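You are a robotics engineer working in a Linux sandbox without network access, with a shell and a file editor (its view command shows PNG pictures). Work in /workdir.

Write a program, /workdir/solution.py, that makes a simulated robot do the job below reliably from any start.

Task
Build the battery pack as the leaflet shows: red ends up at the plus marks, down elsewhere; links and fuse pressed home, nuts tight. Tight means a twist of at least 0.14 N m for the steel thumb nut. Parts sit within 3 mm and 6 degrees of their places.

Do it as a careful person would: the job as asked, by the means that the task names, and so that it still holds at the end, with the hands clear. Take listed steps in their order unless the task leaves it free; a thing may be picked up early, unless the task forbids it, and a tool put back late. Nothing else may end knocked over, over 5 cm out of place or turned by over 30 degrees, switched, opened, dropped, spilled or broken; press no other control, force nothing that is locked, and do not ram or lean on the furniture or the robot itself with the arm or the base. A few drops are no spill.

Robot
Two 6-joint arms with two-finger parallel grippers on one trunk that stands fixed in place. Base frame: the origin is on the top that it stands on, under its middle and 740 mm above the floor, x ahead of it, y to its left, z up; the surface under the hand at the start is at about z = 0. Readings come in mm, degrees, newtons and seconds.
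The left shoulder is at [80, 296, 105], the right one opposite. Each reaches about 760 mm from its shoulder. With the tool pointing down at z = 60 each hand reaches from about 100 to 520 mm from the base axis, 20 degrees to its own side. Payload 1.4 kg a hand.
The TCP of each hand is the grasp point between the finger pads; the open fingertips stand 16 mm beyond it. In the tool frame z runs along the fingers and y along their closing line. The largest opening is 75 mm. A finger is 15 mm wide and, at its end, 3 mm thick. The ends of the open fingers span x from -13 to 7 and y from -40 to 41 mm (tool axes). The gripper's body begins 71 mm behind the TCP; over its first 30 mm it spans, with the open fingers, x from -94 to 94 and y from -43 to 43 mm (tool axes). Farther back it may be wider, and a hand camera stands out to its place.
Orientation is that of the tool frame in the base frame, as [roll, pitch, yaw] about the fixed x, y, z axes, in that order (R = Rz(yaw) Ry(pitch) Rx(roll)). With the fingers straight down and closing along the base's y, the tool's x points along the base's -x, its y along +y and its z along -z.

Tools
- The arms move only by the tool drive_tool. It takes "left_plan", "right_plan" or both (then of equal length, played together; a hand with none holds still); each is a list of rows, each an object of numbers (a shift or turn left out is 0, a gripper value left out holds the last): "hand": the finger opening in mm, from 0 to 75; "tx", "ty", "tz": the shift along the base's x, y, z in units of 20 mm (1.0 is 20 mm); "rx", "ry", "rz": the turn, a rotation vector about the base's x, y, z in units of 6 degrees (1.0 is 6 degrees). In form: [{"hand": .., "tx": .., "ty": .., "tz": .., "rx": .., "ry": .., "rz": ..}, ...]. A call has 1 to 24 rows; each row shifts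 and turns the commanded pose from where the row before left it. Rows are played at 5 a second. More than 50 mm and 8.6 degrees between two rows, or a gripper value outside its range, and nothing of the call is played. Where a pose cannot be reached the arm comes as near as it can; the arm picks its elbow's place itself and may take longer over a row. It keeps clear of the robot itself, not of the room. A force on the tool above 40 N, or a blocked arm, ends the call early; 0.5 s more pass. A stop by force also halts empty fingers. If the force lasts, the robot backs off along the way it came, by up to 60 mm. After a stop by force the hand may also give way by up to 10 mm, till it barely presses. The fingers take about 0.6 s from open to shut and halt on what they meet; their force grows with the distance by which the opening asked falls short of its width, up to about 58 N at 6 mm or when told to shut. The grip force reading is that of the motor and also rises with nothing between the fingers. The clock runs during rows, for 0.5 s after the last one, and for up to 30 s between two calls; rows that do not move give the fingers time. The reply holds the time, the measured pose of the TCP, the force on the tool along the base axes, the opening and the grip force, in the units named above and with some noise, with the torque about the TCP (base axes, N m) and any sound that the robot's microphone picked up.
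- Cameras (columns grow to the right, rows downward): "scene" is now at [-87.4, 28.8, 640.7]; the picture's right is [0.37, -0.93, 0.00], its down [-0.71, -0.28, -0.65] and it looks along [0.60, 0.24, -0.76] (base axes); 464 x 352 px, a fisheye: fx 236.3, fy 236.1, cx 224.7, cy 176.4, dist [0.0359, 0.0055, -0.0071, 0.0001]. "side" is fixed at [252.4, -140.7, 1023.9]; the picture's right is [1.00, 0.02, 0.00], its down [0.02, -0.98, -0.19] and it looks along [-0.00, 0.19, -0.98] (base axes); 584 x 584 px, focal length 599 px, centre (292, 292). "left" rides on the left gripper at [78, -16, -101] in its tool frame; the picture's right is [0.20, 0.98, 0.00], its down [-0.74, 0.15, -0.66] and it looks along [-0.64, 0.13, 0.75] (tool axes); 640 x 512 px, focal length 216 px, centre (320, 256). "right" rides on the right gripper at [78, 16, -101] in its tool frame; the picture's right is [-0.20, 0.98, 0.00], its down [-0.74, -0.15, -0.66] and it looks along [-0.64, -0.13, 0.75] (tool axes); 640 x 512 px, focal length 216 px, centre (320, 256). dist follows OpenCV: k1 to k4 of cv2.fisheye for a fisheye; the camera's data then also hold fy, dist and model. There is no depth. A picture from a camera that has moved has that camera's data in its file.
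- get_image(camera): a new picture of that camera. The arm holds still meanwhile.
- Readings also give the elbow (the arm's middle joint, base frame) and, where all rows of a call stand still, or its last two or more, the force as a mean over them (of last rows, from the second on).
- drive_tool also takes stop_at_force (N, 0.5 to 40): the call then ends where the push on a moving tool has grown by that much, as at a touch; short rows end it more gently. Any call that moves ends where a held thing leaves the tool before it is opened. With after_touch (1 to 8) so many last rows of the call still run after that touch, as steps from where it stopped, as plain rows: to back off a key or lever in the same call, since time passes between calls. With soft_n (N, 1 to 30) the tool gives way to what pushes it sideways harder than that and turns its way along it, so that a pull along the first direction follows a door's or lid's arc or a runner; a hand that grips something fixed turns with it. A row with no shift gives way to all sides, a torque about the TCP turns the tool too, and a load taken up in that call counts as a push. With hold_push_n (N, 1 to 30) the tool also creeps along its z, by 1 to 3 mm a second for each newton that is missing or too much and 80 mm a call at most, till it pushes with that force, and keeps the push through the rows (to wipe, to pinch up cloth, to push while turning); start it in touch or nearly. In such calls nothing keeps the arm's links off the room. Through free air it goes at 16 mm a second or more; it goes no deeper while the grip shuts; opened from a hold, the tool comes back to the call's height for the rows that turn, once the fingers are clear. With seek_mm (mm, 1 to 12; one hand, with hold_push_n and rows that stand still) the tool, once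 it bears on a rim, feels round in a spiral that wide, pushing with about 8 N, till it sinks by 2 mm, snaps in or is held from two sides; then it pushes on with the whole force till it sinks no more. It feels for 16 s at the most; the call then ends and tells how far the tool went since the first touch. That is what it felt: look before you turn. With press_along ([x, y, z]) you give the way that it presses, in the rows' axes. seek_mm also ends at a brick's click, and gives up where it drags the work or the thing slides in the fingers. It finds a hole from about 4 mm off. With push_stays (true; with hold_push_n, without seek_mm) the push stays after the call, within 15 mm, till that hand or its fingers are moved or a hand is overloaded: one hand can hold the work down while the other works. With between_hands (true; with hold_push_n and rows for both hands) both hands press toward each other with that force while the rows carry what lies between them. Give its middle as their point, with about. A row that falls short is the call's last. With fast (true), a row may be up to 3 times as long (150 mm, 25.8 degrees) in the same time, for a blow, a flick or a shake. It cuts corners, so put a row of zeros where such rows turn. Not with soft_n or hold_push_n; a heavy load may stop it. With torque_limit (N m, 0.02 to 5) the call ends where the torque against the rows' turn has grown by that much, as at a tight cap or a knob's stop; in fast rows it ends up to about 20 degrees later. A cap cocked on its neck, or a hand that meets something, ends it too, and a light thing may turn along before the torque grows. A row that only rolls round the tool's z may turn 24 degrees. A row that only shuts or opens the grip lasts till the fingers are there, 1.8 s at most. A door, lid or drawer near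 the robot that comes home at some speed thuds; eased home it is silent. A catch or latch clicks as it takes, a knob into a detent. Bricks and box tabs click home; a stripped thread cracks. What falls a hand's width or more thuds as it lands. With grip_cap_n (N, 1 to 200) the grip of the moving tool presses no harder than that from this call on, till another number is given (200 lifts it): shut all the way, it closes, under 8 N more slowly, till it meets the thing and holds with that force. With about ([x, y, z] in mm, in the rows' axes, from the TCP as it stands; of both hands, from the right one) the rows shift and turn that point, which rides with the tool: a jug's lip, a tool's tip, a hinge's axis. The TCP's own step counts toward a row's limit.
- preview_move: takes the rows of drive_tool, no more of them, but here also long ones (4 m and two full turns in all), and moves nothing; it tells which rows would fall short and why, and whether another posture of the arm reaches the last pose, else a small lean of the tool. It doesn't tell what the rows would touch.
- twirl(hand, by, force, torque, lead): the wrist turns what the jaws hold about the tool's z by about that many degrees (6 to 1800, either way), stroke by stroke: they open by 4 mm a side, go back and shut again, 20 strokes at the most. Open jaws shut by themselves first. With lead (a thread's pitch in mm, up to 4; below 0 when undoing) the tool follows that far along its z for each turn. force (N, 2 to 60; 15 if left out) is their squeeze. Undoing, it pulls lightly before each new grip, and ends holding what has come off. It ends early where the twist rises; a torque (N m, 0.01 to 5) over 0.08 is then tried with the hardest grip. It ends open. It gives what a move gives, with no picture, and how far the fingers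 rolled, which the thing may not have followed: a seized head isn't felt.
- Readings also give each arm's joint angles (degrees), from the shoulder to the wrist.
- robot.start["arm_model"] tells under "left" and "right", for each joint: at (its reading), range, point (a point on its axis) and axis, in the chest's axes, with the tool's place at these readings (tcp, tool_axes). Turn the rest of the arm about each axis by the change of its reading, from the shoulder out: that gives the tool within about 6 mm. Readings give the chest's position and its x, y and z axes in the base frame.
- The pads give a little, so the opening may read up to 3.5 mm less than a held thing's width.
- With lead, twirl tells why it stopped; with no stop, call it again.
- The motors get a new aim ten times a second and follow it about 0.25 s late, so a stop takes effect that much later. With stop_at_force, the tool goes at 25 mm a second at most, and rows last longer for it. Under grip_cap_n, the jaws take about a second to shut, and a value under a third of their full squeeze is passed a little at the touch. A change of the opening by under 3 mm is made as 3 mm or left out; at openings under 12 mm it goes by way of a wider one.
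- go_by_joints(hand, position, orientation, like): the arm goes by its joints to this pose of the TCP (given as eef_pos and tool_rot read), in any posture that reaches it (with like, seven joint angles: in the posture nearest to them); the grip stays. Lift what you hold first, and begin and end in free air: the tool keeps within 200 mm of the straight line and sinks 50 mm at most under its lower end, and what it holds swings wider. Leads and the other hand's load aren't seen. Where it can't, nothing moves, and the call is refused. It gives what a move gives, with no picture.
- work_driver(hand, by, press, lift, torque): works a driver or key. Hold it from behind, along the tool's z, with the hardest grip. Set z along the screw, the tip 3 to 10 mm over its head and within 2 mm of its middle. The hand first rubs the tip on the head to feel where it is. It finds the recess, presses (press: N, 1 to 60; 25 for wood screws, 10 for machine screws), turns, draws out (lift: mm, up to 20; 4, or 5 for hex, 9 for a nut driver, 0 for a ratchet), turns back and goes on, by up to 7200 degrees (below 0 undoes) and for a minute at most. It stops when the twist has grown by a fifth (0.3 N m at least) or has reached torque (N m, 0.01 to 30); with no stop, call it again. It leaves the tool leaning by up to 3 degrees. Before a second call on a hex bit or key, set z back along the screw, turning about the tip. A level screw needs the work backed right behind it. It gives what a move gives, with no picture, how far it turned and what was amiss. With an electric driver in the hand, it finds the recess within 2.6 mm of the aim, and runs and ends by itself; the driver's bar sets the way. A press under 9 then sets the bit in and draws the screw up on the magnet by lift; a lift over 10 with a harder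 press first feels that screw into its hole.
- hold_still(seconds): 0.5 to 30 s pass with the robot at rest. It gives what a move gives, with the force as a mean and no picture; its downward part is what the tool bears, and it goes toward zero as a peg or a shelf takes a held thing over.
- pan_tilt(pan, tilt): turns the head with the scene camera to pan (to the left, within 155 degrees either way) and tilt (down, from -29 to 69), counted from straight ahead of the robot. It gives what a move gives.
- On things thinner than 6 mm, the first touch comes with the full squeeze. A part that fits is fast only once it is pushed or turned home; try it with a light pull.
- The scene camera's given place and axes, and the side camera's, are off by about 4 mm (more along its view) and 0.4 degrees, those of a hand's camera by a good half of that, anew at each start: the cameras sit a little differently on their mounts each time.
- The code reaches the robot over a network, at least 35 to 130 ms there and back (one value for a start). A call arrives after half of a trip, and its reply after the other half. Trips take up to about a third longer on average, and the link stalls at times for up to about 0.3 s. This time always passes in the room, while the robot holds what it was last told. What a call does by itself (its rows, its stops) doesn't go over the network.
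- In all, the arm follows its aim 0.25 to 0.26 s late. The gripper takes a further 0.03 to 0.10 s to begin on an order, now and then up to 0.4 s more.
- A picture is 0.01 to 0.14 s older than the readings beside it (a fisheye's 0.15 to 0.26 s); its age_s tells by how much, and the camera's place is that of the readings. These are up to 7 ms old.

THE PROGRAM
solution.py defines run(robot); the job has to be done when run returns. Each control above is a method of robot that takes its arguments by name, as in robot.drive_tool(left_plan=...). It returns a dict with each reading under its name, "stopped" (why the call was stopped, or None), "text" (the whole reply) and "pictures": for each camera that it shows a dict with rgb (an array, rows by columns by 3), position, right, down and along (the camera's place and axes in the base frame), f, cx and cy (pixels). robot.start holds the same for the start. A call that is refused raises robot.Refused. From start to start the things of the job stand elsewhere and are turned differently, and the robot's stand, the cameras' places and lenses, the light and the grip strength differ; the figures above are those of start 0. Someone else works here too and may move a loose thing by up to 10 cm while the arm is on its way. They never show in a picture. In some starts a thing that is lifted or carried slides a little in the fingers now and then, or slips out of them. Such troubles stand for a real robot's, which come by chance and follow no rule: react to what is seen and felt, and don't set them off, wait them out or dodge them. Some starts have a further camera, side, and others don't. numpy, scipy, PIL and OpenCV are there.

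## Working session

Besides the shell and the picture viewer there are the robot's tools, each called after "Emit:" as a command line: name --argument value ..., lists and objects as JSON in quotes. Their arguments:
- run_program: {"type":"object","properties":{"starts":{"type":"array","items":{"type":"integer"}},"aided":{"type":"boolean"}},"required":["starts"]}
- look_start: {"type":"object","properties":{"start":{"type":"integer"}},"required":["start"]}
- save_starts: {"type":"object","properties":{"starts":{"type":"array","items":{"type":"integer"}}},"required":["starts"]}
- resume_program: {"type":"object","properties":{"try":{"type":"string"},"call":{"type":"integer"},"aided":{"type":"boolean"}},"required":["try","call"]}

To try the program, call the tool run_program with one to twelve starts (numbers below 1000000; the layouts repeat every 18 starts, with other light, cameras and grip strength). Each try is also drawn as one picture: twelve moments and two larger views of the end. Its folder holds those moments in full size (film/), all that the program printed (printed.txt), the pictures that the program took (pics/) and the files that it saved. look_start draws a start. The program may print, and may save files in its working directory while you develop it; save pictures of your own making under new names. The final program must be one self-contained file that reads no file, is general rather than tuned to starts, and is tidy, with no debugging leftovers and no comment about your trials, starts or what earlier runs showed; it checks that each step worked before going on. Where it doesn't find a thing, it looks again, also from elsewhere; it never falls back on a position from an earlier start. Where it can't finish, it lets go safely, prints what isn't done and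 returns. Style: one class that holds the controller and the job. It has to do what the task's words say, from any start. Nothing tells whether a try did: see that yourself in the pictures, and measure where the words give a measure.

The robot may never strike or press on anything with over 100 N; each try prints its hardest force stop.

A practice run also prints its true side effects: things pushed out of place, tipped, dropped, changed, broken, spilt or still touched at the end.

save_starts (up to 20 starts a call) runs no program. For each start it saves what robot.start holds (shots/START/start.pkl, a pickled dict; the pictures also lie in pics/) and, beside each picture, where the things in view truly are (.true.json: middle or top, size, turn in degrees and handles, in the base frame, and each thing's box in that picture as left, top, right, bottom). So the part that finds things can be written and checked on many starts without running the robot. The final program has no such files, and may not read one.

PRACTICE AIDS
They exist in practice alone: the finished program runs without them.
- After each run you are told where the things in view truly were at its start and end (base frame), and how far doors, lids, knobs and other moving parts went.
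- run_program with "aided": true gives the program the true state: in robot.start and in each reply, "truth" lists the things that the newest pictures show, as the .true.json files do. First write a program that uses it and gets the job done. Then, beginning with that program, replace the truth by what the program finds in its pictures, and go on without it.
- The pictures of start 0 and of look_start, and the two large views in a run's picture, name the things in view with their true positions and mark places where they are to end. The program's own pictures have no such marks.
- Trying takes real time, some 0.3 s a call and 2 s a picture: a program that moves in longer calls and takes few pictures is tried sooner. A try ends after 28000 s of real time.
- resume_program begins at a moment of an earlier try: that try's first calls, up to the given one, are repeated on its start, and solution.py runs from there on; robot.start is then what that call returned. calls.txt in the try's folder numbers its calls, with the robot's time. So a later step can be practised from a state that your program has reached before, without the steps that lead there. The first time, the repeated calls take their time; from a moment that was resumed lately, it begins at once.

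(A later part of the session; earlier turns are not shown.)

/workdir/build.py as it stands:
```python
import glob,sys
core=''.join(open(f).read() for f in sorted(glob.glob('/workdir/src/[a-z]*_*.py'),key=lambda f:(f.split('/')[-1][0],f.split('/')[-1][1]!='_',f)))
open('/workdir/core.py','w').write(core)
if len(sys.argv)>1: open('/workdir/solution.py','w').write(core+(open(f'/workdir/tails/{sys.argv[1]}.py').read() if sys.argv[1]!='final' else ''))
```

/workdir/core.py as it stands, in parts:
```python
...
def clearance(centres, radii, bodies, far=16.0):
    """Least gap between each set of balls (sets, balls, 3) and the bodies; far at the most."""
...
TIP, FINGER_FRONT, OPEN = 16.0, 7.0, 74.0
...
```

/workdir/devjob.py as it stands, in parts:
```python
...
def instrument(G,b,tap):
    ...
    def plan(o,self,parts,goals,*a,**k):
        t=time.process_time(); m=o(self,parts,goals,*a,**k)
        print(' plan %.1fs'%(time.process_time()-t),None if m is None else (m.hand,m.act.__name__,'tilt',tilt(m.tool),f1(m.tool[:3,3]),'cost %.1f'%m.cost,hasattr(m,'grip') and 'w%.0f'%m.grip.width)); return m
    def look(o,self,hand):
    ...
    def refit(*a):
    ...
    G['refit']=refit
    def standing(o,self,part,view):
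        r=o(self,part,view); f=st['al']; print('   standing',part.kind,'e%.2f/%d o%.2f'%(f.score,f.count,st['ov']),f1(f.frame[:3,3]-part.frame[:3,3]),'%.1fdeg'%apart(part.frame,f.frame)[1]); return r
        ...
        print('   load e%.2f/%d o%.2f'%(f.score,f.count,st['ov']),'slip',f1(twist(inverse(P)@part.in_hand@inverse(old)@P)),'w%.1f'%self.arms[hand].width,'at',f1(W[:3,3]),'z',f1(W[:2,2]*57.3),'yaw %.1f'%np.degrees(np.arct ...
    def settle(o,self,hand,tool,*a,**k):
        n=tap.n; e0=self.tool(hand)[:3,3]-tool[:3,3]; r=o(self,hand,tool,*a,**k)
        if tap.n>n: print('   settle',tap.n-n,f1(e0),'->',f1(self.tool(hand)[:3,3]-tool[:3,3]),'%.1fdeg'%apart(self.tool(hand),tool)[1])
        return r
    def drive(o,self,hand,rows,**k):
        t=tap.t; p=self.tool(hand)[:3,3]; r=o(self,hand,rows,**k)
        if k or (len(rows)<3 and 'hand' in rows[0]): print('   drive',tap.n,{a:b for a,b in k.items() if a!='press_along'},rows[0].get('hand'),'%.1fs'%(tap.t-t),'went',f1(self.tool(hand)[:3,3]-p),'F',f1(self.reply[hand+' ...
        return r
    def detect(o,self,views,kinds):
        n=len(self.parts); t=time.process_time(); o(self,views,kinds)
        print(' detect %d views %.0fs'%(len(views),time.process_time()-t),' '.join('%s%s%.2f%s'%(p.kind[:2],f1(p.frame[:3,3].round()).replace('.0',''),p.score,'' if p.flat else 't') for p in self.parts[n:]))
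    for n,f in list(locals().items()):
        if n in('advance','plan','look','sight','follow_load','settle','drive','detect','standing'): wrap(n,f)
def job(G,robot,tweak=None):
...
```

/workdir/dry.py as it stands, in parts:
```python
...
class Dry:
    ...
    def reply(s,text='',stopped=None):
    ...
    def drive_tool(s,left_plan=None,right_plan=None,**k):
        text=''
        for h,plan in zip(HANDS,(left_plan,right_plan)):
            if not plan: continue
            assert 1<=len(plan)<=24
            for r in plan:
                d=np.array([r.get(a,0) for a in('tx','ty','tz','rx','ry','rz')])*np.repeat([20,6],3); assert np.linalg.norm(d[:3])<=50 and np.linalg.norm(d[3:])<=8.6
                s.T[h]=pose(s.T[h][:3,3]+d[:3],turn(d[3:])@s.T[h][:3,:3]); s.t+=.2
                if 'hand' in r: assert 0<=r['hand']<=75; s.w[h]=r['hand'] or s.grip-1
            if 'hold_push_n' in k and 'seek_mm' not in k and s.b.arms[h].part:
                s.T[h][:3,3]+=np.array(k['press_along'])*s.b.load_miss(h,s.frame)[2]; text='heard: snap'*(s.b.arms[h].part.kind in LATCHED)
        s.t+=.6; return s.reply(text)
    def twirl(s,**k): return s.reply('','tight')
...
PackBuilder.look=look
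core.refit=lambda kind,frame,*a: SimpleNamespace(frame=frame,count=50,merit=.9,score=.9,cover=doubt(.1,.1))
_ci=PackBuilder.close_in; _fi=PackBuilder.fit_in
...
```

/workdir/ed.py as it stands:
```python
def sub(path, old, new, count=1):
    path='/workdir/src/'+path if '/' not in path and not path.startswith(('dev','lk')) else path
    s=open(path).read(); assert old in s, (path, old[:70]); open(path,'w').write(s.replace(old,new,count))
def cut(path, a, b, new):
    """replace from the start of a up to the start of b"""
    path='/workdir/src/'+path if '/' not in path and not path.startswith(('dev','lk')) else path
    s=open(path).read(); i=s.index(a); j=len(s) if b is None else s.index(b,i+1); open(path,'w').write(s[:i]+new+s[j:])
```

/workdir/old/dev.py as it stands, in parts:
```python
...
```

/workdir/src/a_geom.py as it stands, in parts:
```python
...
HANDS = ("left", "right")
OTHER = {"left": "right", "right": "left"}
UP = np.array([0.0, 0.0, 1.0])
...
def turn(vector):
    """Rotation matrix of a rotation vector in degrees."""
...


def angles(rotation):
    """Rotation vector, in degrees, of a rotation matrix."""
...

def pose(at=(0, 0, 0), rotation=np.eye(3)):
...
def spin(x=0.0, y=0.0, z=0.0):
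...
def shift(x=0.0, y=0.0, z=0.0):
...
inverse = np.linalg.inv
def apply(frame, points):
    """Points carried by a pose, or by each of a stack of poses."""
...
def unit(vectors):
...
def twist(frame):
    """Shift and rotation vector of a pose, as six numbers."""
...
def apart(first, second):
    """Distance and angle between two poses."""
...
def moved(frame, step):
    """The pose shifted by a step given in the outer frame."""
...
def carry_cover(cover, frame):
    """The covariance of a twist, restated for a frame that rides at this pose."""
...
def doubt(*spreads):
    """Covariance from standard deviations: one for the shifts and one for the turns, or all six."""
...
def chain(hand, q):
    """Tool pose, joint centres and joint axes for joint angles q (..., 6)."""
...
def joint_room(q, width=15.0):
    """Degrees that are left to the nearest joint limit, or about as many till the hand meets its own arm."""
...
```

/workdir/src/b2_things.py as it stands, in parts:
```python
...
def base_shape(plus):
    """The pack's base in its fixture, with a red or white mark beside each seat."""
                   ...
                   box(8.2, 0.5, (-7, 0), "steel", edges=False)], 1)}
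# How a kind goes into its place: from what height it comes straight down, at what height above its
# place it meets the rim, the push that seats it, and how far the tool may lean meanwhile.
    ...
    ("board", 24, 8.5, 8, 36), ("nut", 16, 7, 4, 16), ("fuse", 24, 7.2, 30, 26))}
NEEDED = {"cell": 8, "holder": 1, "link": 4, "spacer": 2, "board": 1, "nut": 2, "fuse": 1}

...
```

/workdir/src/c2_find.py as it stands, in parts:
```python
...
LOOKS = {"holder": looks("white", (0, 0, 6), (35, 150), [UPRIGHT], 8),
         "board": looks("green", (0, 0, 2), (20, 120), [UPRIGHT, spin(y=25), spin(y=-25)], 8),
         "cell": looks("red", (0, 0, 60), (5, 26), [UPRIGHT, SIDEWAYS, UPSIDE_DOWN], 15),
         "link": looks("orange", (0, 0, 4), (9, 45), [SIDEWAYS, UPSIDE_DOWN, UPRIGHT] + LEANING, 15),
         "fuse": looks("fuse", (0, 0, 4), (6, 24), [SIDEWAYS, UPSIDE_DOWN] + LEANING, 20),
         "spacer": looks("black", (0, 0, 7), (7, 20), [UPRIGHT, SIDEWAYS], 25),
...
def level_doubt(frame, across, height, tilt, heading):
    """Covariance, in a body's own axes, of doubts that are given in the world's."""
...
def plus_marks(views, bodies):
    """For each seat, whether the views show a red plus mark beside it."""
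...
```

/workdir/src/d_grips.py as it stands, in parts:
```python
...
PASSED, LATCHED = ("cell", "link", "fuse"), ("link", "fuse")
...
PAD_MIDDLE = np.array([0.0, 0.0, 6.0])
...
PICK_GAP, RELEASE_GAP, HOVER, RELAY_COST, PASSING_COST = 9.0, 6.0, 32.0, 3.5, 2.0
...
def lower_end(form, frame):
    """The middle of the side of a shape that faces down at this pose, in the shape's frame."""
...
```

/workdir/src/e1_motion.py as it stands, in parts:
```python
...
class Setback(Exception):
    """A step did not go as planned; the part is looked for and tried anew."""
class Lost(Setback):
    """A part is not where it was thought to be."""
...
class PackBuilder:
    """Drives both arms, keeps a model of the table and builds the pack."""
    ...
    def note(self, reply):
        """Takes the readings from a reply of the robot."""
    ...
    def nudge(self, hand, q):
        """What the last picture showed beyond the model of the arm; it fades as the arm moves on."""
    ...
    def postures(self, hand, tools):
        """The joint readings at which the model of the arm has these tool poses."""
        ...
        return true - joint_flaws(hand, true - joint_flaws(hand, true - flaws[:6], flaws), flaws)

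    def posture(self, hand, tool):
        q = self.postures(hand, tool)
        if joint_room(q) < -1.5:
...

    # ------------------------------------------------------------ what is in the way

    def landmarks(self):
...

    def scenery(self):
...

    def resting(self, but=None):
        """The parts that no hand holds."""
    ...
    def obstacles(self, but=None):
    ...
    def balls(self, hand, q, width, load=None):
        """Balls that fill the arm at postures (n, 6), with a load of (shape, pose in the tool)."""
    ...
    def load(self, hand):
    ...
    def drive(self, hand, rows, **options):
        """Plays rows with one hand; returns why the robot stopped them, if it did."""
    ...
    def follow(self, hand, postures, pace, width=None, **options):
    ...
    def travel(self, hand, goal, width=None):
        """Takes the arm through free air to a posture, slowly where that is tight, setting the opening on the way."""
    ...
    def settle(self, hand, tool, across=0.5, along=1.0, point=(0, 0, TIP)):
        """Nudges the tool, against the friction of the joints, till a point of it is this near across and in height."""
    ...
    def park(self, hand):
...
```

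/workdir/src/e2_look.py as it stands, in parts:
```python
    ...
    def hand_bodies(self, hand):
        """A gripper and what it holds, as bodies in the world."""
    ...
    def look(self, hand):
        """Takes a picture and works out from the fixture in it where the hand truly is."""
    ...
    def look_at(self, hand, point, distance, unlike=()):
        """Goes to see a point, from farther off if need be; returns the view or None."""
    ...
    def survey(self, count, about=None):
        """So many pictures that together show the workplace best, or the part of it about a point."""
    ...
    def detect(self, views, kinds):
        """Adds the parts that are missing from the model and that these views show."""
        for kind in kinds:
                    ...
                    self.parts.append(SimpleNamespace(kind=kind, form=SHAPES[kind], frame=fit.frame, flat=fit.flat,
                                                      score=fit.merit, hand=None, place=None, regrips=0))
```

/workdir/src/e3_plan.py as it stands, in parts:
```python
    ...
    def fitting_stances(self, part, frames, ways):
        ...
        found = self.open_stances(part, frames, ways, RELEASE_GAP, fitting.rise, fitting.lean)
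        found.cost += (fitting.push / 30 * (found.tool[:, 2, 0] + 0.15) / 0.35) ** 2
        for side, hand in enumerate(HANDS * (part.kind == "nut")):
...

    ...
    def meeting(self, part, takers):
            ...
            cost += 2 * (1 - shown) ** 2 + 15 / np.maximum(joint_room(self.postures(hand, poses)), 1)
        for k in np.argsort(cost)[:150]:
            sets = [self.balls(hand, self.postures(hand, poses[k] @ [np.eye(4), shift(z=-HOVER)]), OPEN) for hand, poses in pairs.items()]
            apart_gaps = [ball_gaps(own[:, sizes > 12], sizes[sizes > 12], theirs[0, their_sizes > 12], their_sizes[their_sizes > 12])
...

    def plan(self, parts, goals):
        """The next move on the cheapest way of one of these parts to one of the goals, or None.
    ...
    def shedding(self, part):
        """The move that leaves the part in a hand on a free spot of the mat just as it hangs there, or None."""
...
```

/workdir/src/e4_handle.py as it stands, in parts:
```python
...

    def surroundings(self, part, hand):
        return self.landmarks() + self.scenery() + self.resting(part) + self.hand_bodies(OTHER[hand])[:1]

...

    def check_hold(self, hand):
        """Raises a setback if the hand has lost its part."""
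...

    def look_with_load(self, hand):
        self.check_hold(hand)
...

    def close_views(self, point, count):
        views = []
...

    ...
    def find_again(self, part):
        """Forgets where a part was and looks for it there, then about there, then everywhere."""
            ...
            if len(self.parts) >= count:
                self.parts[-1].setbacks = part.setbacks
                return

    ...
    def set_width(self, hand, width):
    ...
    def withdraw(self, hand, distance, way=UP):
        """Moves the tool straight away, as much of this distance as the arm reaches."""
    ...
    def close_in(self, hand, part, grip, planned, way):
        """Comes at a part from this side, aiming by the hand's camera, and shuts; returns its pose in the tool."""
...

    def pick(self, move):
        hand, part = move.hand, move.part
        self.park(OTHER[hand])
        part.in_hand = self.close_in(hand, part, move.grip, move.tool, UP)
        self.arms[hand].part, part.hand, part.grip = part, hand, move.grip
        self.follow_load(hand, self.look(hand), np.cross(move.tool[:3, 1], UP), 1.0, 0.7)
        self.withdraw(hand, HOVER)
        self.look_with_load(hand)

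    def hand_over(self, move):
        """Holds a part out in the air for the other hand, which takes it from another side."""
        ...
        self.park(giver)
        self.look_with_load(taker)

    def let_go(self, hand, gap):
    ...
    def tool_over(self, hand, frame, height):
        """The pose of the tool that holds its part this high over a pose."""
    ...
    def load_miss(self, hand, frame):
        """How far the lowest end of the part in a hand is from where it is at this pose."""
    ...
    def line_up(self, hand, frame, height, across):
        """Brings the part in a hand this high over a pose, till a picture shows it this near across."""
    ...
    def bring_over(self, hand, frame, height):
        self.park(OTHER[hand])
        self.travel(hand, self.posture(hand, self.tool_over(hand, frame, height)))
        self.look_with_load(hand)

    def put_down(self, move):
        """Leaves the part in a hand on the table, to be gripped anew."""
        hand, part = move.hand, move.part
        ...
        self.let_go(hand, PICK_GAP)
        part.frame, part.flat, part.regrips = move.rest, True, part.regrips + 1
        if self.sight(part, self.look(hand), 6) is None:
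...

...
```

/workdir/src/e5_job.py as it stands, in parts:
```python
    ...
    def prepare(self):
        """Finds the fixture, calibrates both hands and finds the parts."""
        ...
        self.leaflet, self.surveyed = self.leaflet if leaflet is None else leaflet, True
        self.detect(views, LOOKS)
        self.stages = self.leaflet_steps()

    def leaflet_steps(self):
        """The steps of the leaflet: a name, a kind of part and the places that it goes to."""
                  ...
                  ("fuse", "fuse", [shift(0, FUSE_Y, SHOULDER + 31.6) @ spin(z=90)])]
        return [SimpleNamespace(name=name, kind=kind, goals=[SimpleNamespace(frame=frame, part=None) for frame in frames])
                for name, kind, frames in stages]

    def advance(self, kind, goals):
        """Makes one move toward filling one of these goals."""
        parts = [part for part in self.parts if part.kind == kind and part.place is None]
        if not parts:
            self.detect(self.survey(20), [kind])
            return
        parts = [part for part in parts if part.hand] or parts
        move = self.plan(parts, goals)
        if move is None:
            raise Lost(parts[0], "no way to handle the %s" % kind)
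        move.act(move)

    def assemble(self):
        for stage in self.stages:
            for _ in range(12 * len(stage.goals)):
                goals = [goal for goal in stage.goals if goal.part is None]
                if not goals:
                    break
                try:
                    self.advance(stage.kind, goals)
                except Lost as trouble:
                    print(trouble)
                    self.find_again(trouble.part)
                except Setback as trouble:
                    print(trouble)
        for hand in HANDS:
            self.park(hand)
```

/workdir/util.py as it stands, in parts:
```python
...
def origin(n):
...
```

```bash
cd /workdir && cp src/e4_handle.py old/e4_old.py && cat > /tmp/e4.py <<'EOF'
from ed import *
cut('e4_handle.py','    def surroundings(','    def check_hold(','''    def fit_to(self, part, frame, near, far, views):
        """Fits a part to views that were taken with both hands where they are now."""
        for view in views:
            view.own = [self.hand_bodies(hand)[0] for hand in HANDS]
        return refit(part.kind, frame, near, far, views, self.landmarks() + self.scenery() + self.resting(part), self.random)

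    def sight(self, part, view):
        """Fits a part anew to a fresh view of an empty hand; returns how it moved, or None if it is not there."""
        frame, level = part.frame, (0.25, 0.25) if part.flat else (0.8, 2)
        near, far = (doubt(slack / 2, slack / 3) if part.hand else level_doubt(frame, slack, *level, 2 * slack) for slack in (1.5, 5))
        found = self.fit_to(part, frame, near, far, [view])
        if found.good:
            part.frame = found.frame
        elif found.count >= 30 and not part.hand:
            return None
        return part.frame @ inverse(frame)

    def follow_load(self, hand, views, slack):
        """Fits the part in a hand to views, and notes if it has slid between the pads by much more than the slack."""
        part, tool = self.arms[hand].part, self.tool(hand)
        near, far = (carry_cover(doubt(slide, 0.2, slide, 0.3, 2 * slide, 0.3), pose(-PAD_MIDDLE) @ part.in_hand)
                     for slide in (slack, 3.5))
        found = self.fit_to(part, tool @ part.in_hand, near, far, views)
        if found.good:
            part.in_hand, part.slid = inverse(tool) @ found.frame, len(views) == 1 and (part.slid or found.far)

''')
cut('e4_handle.py','    def look_with_load(','    def close_views(','''    def look_with_load(self, hand, slack=0.2):
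        self.check_hold(hand)
        self.follow_load(hand, [self.look(hand)], slack)

    def inspect(self, hand):
        """Looks at the part in a hand with the other hand too, which tells how it sits along the first one's view."""
        part, views = self.arms[hand].part, [self.look(hand)]
        frame = self.tool(hand) @ part.in_hand
        point = apply(frame, lower_end(part.form, frame))
        with contextlib.suppress(Setback):
            views += filter(None, [self.look_at(OTHER[hand], point, 160, [unit(views[0].frame[:3, 3] - point)])])
        self.follow_load(hand, [view for view in views if view.sure or view.hand == hand], 1.5)
        part.slid = False
        self.park(OTHER[hand])

''')
sub('e4_handle.py','''                self.parts[-1].setbacks = part.setbacks
''','')
cut('e4_handle.py','    def pick(','    def hand_over(','''    def pick(self, move):
        hand, part = move.hand, move.part
        self.park(OTHER[hand])
        part.in_hand = self.close_in(hand, part, move.grip, move.tool, UP)
        self.arms[hand].part, part.hand, part.grip, part.slid = part, hand, move.grip, not part.flat
        self.look_with_load(hand, 0.7)
        self.withdraw(hand, HOVER)
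        self.look_with_load(hand, 0.5)

''')
sub('e4_handle.py','''        self.look_with_load(taker)
''','''        self.look_with_load(taker, 0.7)
''')
sub('e4_handle.py','''        self.travel(hand, self.posture(hand, self.tool_over(hand, frame, height)))
        self.look_with_load(hand)
''','''        self.travel(hand, self.posture(hand, self.tool_over(hand, frame, height)))
        self.look_with_load(hand)
        if self.arms[hand].part.slid:
            self.inspect(hand)
''')
cut('e4_handle.py','        part.frame, part.flat, part.regrips = move.rest',None,'''        part.frame, part.flat, part.regrips = frame if move.rest is None else move.rest, True, part.regrips + 1
        if move.rest is None or self.sight(part, self.look(hand)) is None:
            raise Lost(part, "the %s did not stay as it was put" % part.kind)

    # ------------------------------------------------------------ fitting parts into the pack

    def push(self, hand, frame, force, rows=8, **options):
        """Pushes the part in a hand straight down with this force and eases off; returns its height over its place."""
        tool = self.tool(hand)
        ends = chain(hand, self.postures(hand, np.array([tool, moved(tool, -5 * UP)])))[0][:, :3, 3]
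        self.drive(hand, [{}] * rows, hold_push_n=force, press_along=unit(ends[1] - ends[0]).tolist(), **options)
        self.drive(hand, [{}] * 3, soft_n=1)
        self.look_with_load(hand)
        return self.load_miss(hand, frame)[2]

    def sink(self, hand, frame, height):
        """Lowers the part in a hand toward this height over its place; returns the height that it has then."""
        self.slide(hand, self.tool_over(hand, frame, height), 3)
        self.look_with_load(hand)
        return self.load_miss(hand, frame)[2]

    def enter(self, hand, frame, fitting):
        """Gets the part in a hand past the rim of its place; returns whether it did."""
        kind, inside = self.arms[hand].part.kind, fitting.entry - fitting.bite
        self.line_up(hand, frame, fitting.entry + 2.5, 0.4)
        height = self.sink(hand, frame, fitting.entry - 4.5)
        if height > inside and kind in LATCHED:
            height = self.push(hand, frame, fitting.pushes[0])
        if height > inside and not self.snaps:
            height = self.push(hand, frame, fitting.pushes[0], 2, seek_mm=2.5)
            height -= 0.6 * (np.hypot(*self.load_miss(hand, frame)[:2]) < 1.2)
        return height <= inside or self.snaps > 0

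    def press_home(self, hand, frame, fitting):
        """Takes the part in a hand from inside its rim down to its place; returns whether it got there."""
        latched, height = self.arms[hand].part.kind in LATCHED, self.load_miss(hand, frame)[2]
        while height > 6 and not latched:
            aim = max(height - 11, 2)
            height = self.sink(hand, frame, aim)
            if height > aim + 3:
                break
        for force in fitting.pushes:
            if self.snaps:
                break
            height = self.push(hand, frame, force)
            if height < 1.5 and not latched:
                break
        return self.snaps > 0 or height < (2.5 if latched else 4.5)

    def fit_in(self, move):
        """Feels the part in a hand into its place, presses or turns it home and lets go."""
        hand, part, fitting = move.hand, move.part, FITS[move.part.kind]
        frame = move.tool @ part.in_hand
        for _ in range(3):
            self.bring_over(hand, frame, fitting.rise)
            self.snaps = 0
            if self.enter(hand, frame, fitting) and (part.kind == "nut" or self.press_home(hand, frame, fitting)):
                break
            self.withdraw(hand, fitting.rise - self.load_miss(hand, frame)[2])
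            part.slid = True
        else:
            raise Setback("the %s does not go into its place" % part.kind)
        move.goal.done = part.kind != "nut" or self.tighten(hand, frame)
        self.let_go(hand, RELEASE_GAP)
        part.frame, part.place, move.goal.part = frame, move.goal, part
        self.standing(part, self.look(hand))

    def standing(self, part, view):
        """How high over its place a view shows a fitted part."""
        near, far = level_doubt(part.frame, 0.4, 1, 1, 1), level_doubt(part.frame, 0.5, 5, 3, 2)
        return self.fit_to(part, part.frame, near, far, [view]).frame[2, 3] - part.frame[2, 3]

    def roll_range(self, hand, frame, tool):
        """The rolls about a stud, from the most to the least, that the tool can make from this pose on a nut."""
        part, rolls = self.arms[hand].part, 7.5 * np.arange(-32, 33)
        tools = frame @ [spin(z=roll) for roll in rolls] @ inverse(frame) @ tool
        good = joint_room(self.postures(hand, moved(tools, 5 * UP))) > 1.5
        centres, radii = self.balls(hand, self.postures(hand, tools), part.grip.width + PICK_GAP)
        good &= clearance(centres, radii + 6 * (radii > 12), self.obstacles(part)) > 0.5
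        ends = np.r_[-1, np.flatnonzero(~good & (rolls != 0)), len(rolls)]
        return rolls[ends[ends < 32].max() + 1:ends[ends > 32].min()][::-1]

    def roll(self, hand, frame, tool, rolls, pace=16, **options):
        """Turns the tool about a stud through these rolls; returns why it was stopped, if it was."""
        path = [self.aimed(hand, frame @ spin(z=roll) @ inverse(frame) @ tool) for roll in rolls]
        return self.follow(hand, path, pace, **options) if path else None

    def tighten(self, hand, frame):
        """Runs the nut in a hand down its stud, stroke by stroke; returns whether it is tight.

        Where a stroke ends on the torque, a slow one with a fresh grip and more torque has to end so too.
        """
        part, height, snug, stops = self.arms[hand].part, self.load_miss(hand, frame)[2], False, 0
        grip, tool = frame @ part.grip.usual, moved(self.tool(hand), -0.7 * UP)
        rolls = self.roll_range(hand, frame, grip)

        def rolled():
            return rolls.mean() + angles(self.tool(hand)[:3, :3] @ (turn(rolls.mean() * UP) @ grip[:3, :3]).T)[2]

        stroke = rolls[rolls < 0]
        for _ in range(50):
            start = rolled()
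            stopped = self.roll(hand, frame, tool, stroke, 4 if snug else 16, torque_limit=TIGHT if snug else SNUG)
            height -= (start - rolled()) * PITCH / 360
            twisted = "torque" in (stopped or "")
            stops += twisted
            if twisted and height > 3:
                start, twisted = rolled(), False
                self.roll(hand, frame, tool, rolls[rolls > start][::-1])
                height += (rolled() - start) * PITCH / 360
            if twisted and snug or stops > 4 or height < -4:
                return twisted
            self.set_width(hand, part.grip.width + PICK_GAP)
            tool, snug = moved(grip, max(0, height) * UP), twisted
            self.roll(hand, frame, tool, rolls[rolls > rolled()][::-1])
            self.look(hand)
            with contextlib.suppress(Setback):
                self.settle(hand, frame @ spin(z=rolls[0]) @ inverse(frame) @ tool, 0.8, 0.8)
            self.set_width(hand, 0)
            stroke = rolls[1:7 if snug else None]
        return False
''')
cut('e1_motion.py','    def posture(','    # ------------------------------------------------------------ what is in','''    def aimed(self, hand, tool):
        """The joint readings for a tool pose, allowing for what the last picture showed."""
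        return self.postures(hand, tool @ inverse(self.nudge(hand, self.postures(hand, tool))))

    def posture(self, hand, tool):
        q = self.aimed(hand, tool)
        if joint_room(q) < -2:
            raise Setback("the %s hand does not reach there" % hand)
        return q

''')
cut('b2_things.py','# How a kind goes into its place','NEEDED =','''# How a kind goes into its place: from what height it comes straight down, at what height above its place it
# meets the rim, how far below that it is surely inside, the pushes that seat it, and how far the tool may lean.
FITS = {kind: SimpleNamespace(rise=rise, entry=entry, bite=bite, pushes=pushes, lean=lean)
        for kind, rise, entry, bite, pushes, lean in (
    ("cell", 72, 9.8, 1.8, (12, 20, 28), 36), ("holder", 40, 30.5, 1.8, (10, 18, 26), 36),
    ("link", 28, 7.5, 1.8, (21, 30, 30), 26), ("spacer", 32, 22.5, 1.8, (5, 12), 46), ("board", 24, 8.5, 1.8, (6, 12), 36),
    ("nut", 16, 6.9, 1.1, (5,), 16), ("fuse", 24, 7.2, 1.8, (21, 30, 30), 26))}
PITCH, SNUG, TIGHT = 0.8, 0.15, 0.22
''')
sub('e3_plan.py','(fitting.push / 30 *','(fitting.pushes[0] / 21 *')
sub('e2_look.py','hand=None, place=None, regrips=0))','hand=None, place=None, regrips=0, slid=False))')
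sub('e5_job.py','''        self.detect(views, LOOKS)
''','''        self.detect(views, LOOKS)
        self.plus = plus_marks(views, self.scenery() + self.resting())
        self.base = base_shape(self.plus)
''')
sub('e5_job.py','SimpleNamespace(frame=frame, part=None)','SimpleNamespace(frame=frame, part=None, done=False)')
cut('e5_job.py','    def advance(',None,'''    def advance(self, kind, goals):
        """Makes one move toward filling one of these goals."""
        parts = [part for part in self.parts if part.kind == kind and part.place is None]
        if not parts:
            self.detect(self.survey(20), [kind])
            raise Setback("a %s had to be looked for again" % kind)
        parts = [part for part in parts if part.hand] or parts
        move = self.plan(parts, goals)
        if move is None:
            raise Lost(parts[0], "no way to handle the %s" % kind)
        try:
            move.act(move)
        except Setback:
            self.barred.append(move.tool)
            raise

    def complete(self, stage):
        """Works at a step of the leaflet; returns whether all its parts are in."""
        patience = 6 + 2 * len(stage.goals)
        for _ in range(4 * patience):
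            goals = [goal for goal in stage.goals if goal.part is None]
            if not goals or not patience:
                return not goals
            try:
                self.advance(stage.kind, goals)
            except Setback as trouble:
                print("Trying anew: %s." % trouble)
                patience -= 1
                if isinstance(trouble, Lost) and trouble.part.hand is None:
                    with contextlib.suppress(Setback):
                        self.find_again(trouble.part)
        return False

    def finish(self):
        """Puts down what a hand still holds, takes both hands clear and tells what is not done."""
        for hand, arm in self.arms.items():
            with contextlib.suppress(Setback):
                move = arm.part and self.shedding(arm.part)
                if move:
                    self.put_down(move)
        for hand in HANDS:
            with contextlib.suppress(Setback):
                self.park(hand)
        undone = [stage.name for stage in self.stages or self.leaflet_steps() if not all(goal.done for goal in stage.goals)]
        print("Not done: %s." % "; ".join(undone) if undone else "The battery pack is built.")

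    def assemble(self):
        for stage in self.stages:
            if not self.complete(stage):
                break
        self.finish()

    def build(self):
        try:
            self.prepare()
        except Setback as trouble:
            print("Cannot begin: %s." % trouble)
        self.assemble()


def run(robot):
    PackBuilder(robot).build()
''')
# --- dev instrumentation
cut('devjob.py','    def standing(o,self','    def settle(o,self','''    NAMES=dict(cell='lithium',holder='holder',link='link',spacer='spacer',board='board',nut='nut',fuse='fuse')
    from util import origin
    org=np.array(origin(int(os.getcwd().split('start')[-1])%18))
    def err(part,frame):
        T=[t for t in (tap.last.get('truth') or []) if NAMES[part.kind] in t['name'] and 'centre' in t]
        if not T: return ''
        d=G['apply'](frame,G['middle_of'](part.form))-(np.array([t['centre'] for t in T])-org); k=np.linalg.norm(d,axis=1).argmin()
        return 'ERR '+f1(d[k]) if np.linalg.norm(d[k])<25 else ''
    tag=lambda f: 'e%.2f/%d o%.2f%s%s'%(f.score,f.count,st['ov'],' FAR'*bool(f.far),' BAD'*(not f.good))
    def standing(o,self,part,view):
        r=o(self,part,view); f=st['al']; print('   standing',part.kind,tag(f),f1(f.frame[:3,3]-part.frame[:3,3]),'%.1fdeg'%apart(part.frame,f.frame)[1],err(part,part.frame)); return r
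    def sight(o,self,part,view,*a,**k):
        old=part.frame; r=o(self,part,view,*a,**k); f=st['al']
        print('   sight',part.kind,'OK' if r is not None else 'NO',tag(f),'moved',f1(f.frame[:3,3]-old[:3,3]),'%.1fdeg'%apart(old,f.frame)[1],err(part,part.frame)); return r
    def follow_load(o,self,hand,views,*a,**k):
        part=self.arms[hand].part; old=part.in_hand; r=o(self,hand,views,*a,**k); f=st['al']; P=G['pose'](G['PAD_MIDDLE']); W=self.tool(hand)@part.in_hand
        print('   load'+'2'*(len(views)>1),tag(f),'slip',f1(twist(inverse(P)@part.in_hand@inverse(old)@P)),'w%.1f'%self.arms[hand].width,'at',f1(W[:3,3]),'z',f1(W[:2,2]*57.3),'yaw %.1f'%np.degrees(np.arctan2(W[1,0],W[0,0])),err(part,W)); return r
    def tighten(o,self,hand,frame):
        r=o(self,hand,frame); print('   tight',r)
        if str(int(os.getcwd().split('start')[-1])) in json.load(open('/workdir/mix.json')).get('ramp',[]):
            for k in range(14):
                self.note(tap.drive_tool(**{hand+'_plan':[{'rz':-.4},{},{}]})); print('   ramp',k,self.reply[hand+'_torque'],self.reply[hand+'_ft_force'],self.reply[hand+'_tool_rot'][2])
        return r
    def roll(o,self,hand,frame,tool,rolls,*a,**k):
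        R=self.tool(hand); r=o(self,hand,frame,tool,rolls,*a,**k)
        if k: print('   roll',len(rolls) and (rolls[0],rolls[-1]),k,'by %.0f'%G['angles'](self.tool(hand)[:3,:3]@R[:3,:3].T)[2],self.reply[hand+'_torque'],r)
        return r
''')
sub('devjob.py',"'detect','standing')","'detect','standing','tighten','roll')")
sub('devjob.py',"if k or (len(rows)<3","if k and 'torque_limit' not in k or (len(rows)<3")
sub('devjob.py',"'w%.0f'%m.grip.width))","'w%.0f'%m.grip.width+' awkward'*bool(m.grip.off.any())))")
sub('/workdir/dry.py',"cover=doubt(.1,.1))","cover=doubt(.1,.1),good=True,far=False)")
sub('/workdir/dry.py',"        s.t+=.6; return s.reply(text)","        s.turn=getattr(s,'turn',0)+('torque_limit' in k)*len(left_plan or right_plan)*7.5; s.t+=.6; stop='the torque grew' if 'torque_limit' in k and s.turn>2600 else None\n        if stop and k['torque_limit']>.2: s.turn=0\n        return s.reply(text,stop)")
EOF
PYTHONPATH=. python /tmp/e4.py && python build.py all && python - <<'EOF'
import json,glob
print(sorted({t['name'] for f in glob.glob('/workdir/shots/[0-3]/pics/*.true.json') for t in (lambda d: d if isinstance(d,list) else d.get('things'))(json.load(open(f)))}))
EOF
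(OMP_NUM_THREADS=1 timeout 500 python dry.py 3 7 > v/a.txt 2>&1 & OMP_NUM_THREADS=1 timeout 500 python dry.py 6 2 > v/b.txt 2>&1; wait; cat v/a.txt v/b.txt | grep -v "is built" | tail -30)
```

```text
['black spacer', 'light blue lithium cell', 'orange link', 'protection board', 'steel thumb nut', 'white cell holder']
Trying anew: the right hand does not reach there.
3 sim 1322 calls 562 cpu 58
Trying anew: the right hand does not reach there.
Trying anew: the right hand does not reach there.
7 sim 1303 calls 562 cpu 67
6 sim 1278 calls 547 cpu 49
2 sim 1317 calls 549 cpu 53
```

```bash
cd /workdir && cat > /tmp/d.py <<'EOF'
import sys,traceback; sys.argv=['dry.py','7']
import core
o=core.PackBuilder.posture
def p(self,h,t):
    try: return o(self,h,t)
    except core.Setback:
        print([f.name for f in traceback.extract_stack()[-6:-1]],self.aimed(h,t).round(),t[:3,3].round(),self.arms[h].q.round()); raise
core.PackBuilder.posture=p
exec(open('dry.py').read())
EOF
PYTHONPATH=. python /tmp/d.py | grep -v built
```

```text
Traceback (most recent call last):
  File "/tmp/d.py", line 2, in <module>
    import core
  File "/workdir/core.py", line 12, in <module>
    import cv2
ModuleNotFoundError: No module named 'cv2'
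```

```bash
cd /workdir && echo $PYTHONPATH; cp /tmp/d.py t38.py; python t38.py | grep -v built
```

```text
['complete', 'advance', 'hand_over', 'close_in', 'close_in'] [-23. -35. 128. 105.  26.  30.] [-140.  -62.  255.] [-22. -32. 116.  66.  90.  -0.]
Trying anew: the right hand does not reach there.
['complete', 'advance', 'hand_over', 'close_in', 'close_in'] [-10. -29. 120.  90.  31.  46.] [-107.  -53.  257.] [-22. -32. 116.  66.  90.  -0.]
Trying anew: the right hand does not reach there.
7 sim 1303 calls 562 cpu 70
```

```bash
cd /workdir && cat > /tmp/e5.py <<'EOF'
from ed import *
sub('e3_plan.py','''        for k in np.argsort(cost)[:150]:
''','''            cost[joint_room(self.postures(hand, poses @ shift(z=-HOVER)), OPEN) < 5] = np.inf
        for k in np.argsort(cost)[:min(150, np.isfinite(cost).sum())]:
''')
EOF
python /tmp/e5.py && python build.py all && python t38.py | grep -v built; echo '{"*":[4,4,1,4,2,1,2,1],"ramp":["40"]}' > mix.json; (for i in $(seq 400); do echo $(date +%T) $(free -m | sed -n 2p) >> /tmp/mem.txt; sleep 20; done > /dev/null 2>&1 &)
```

```text
7 sim 1308 calls 558 cpu 74
```

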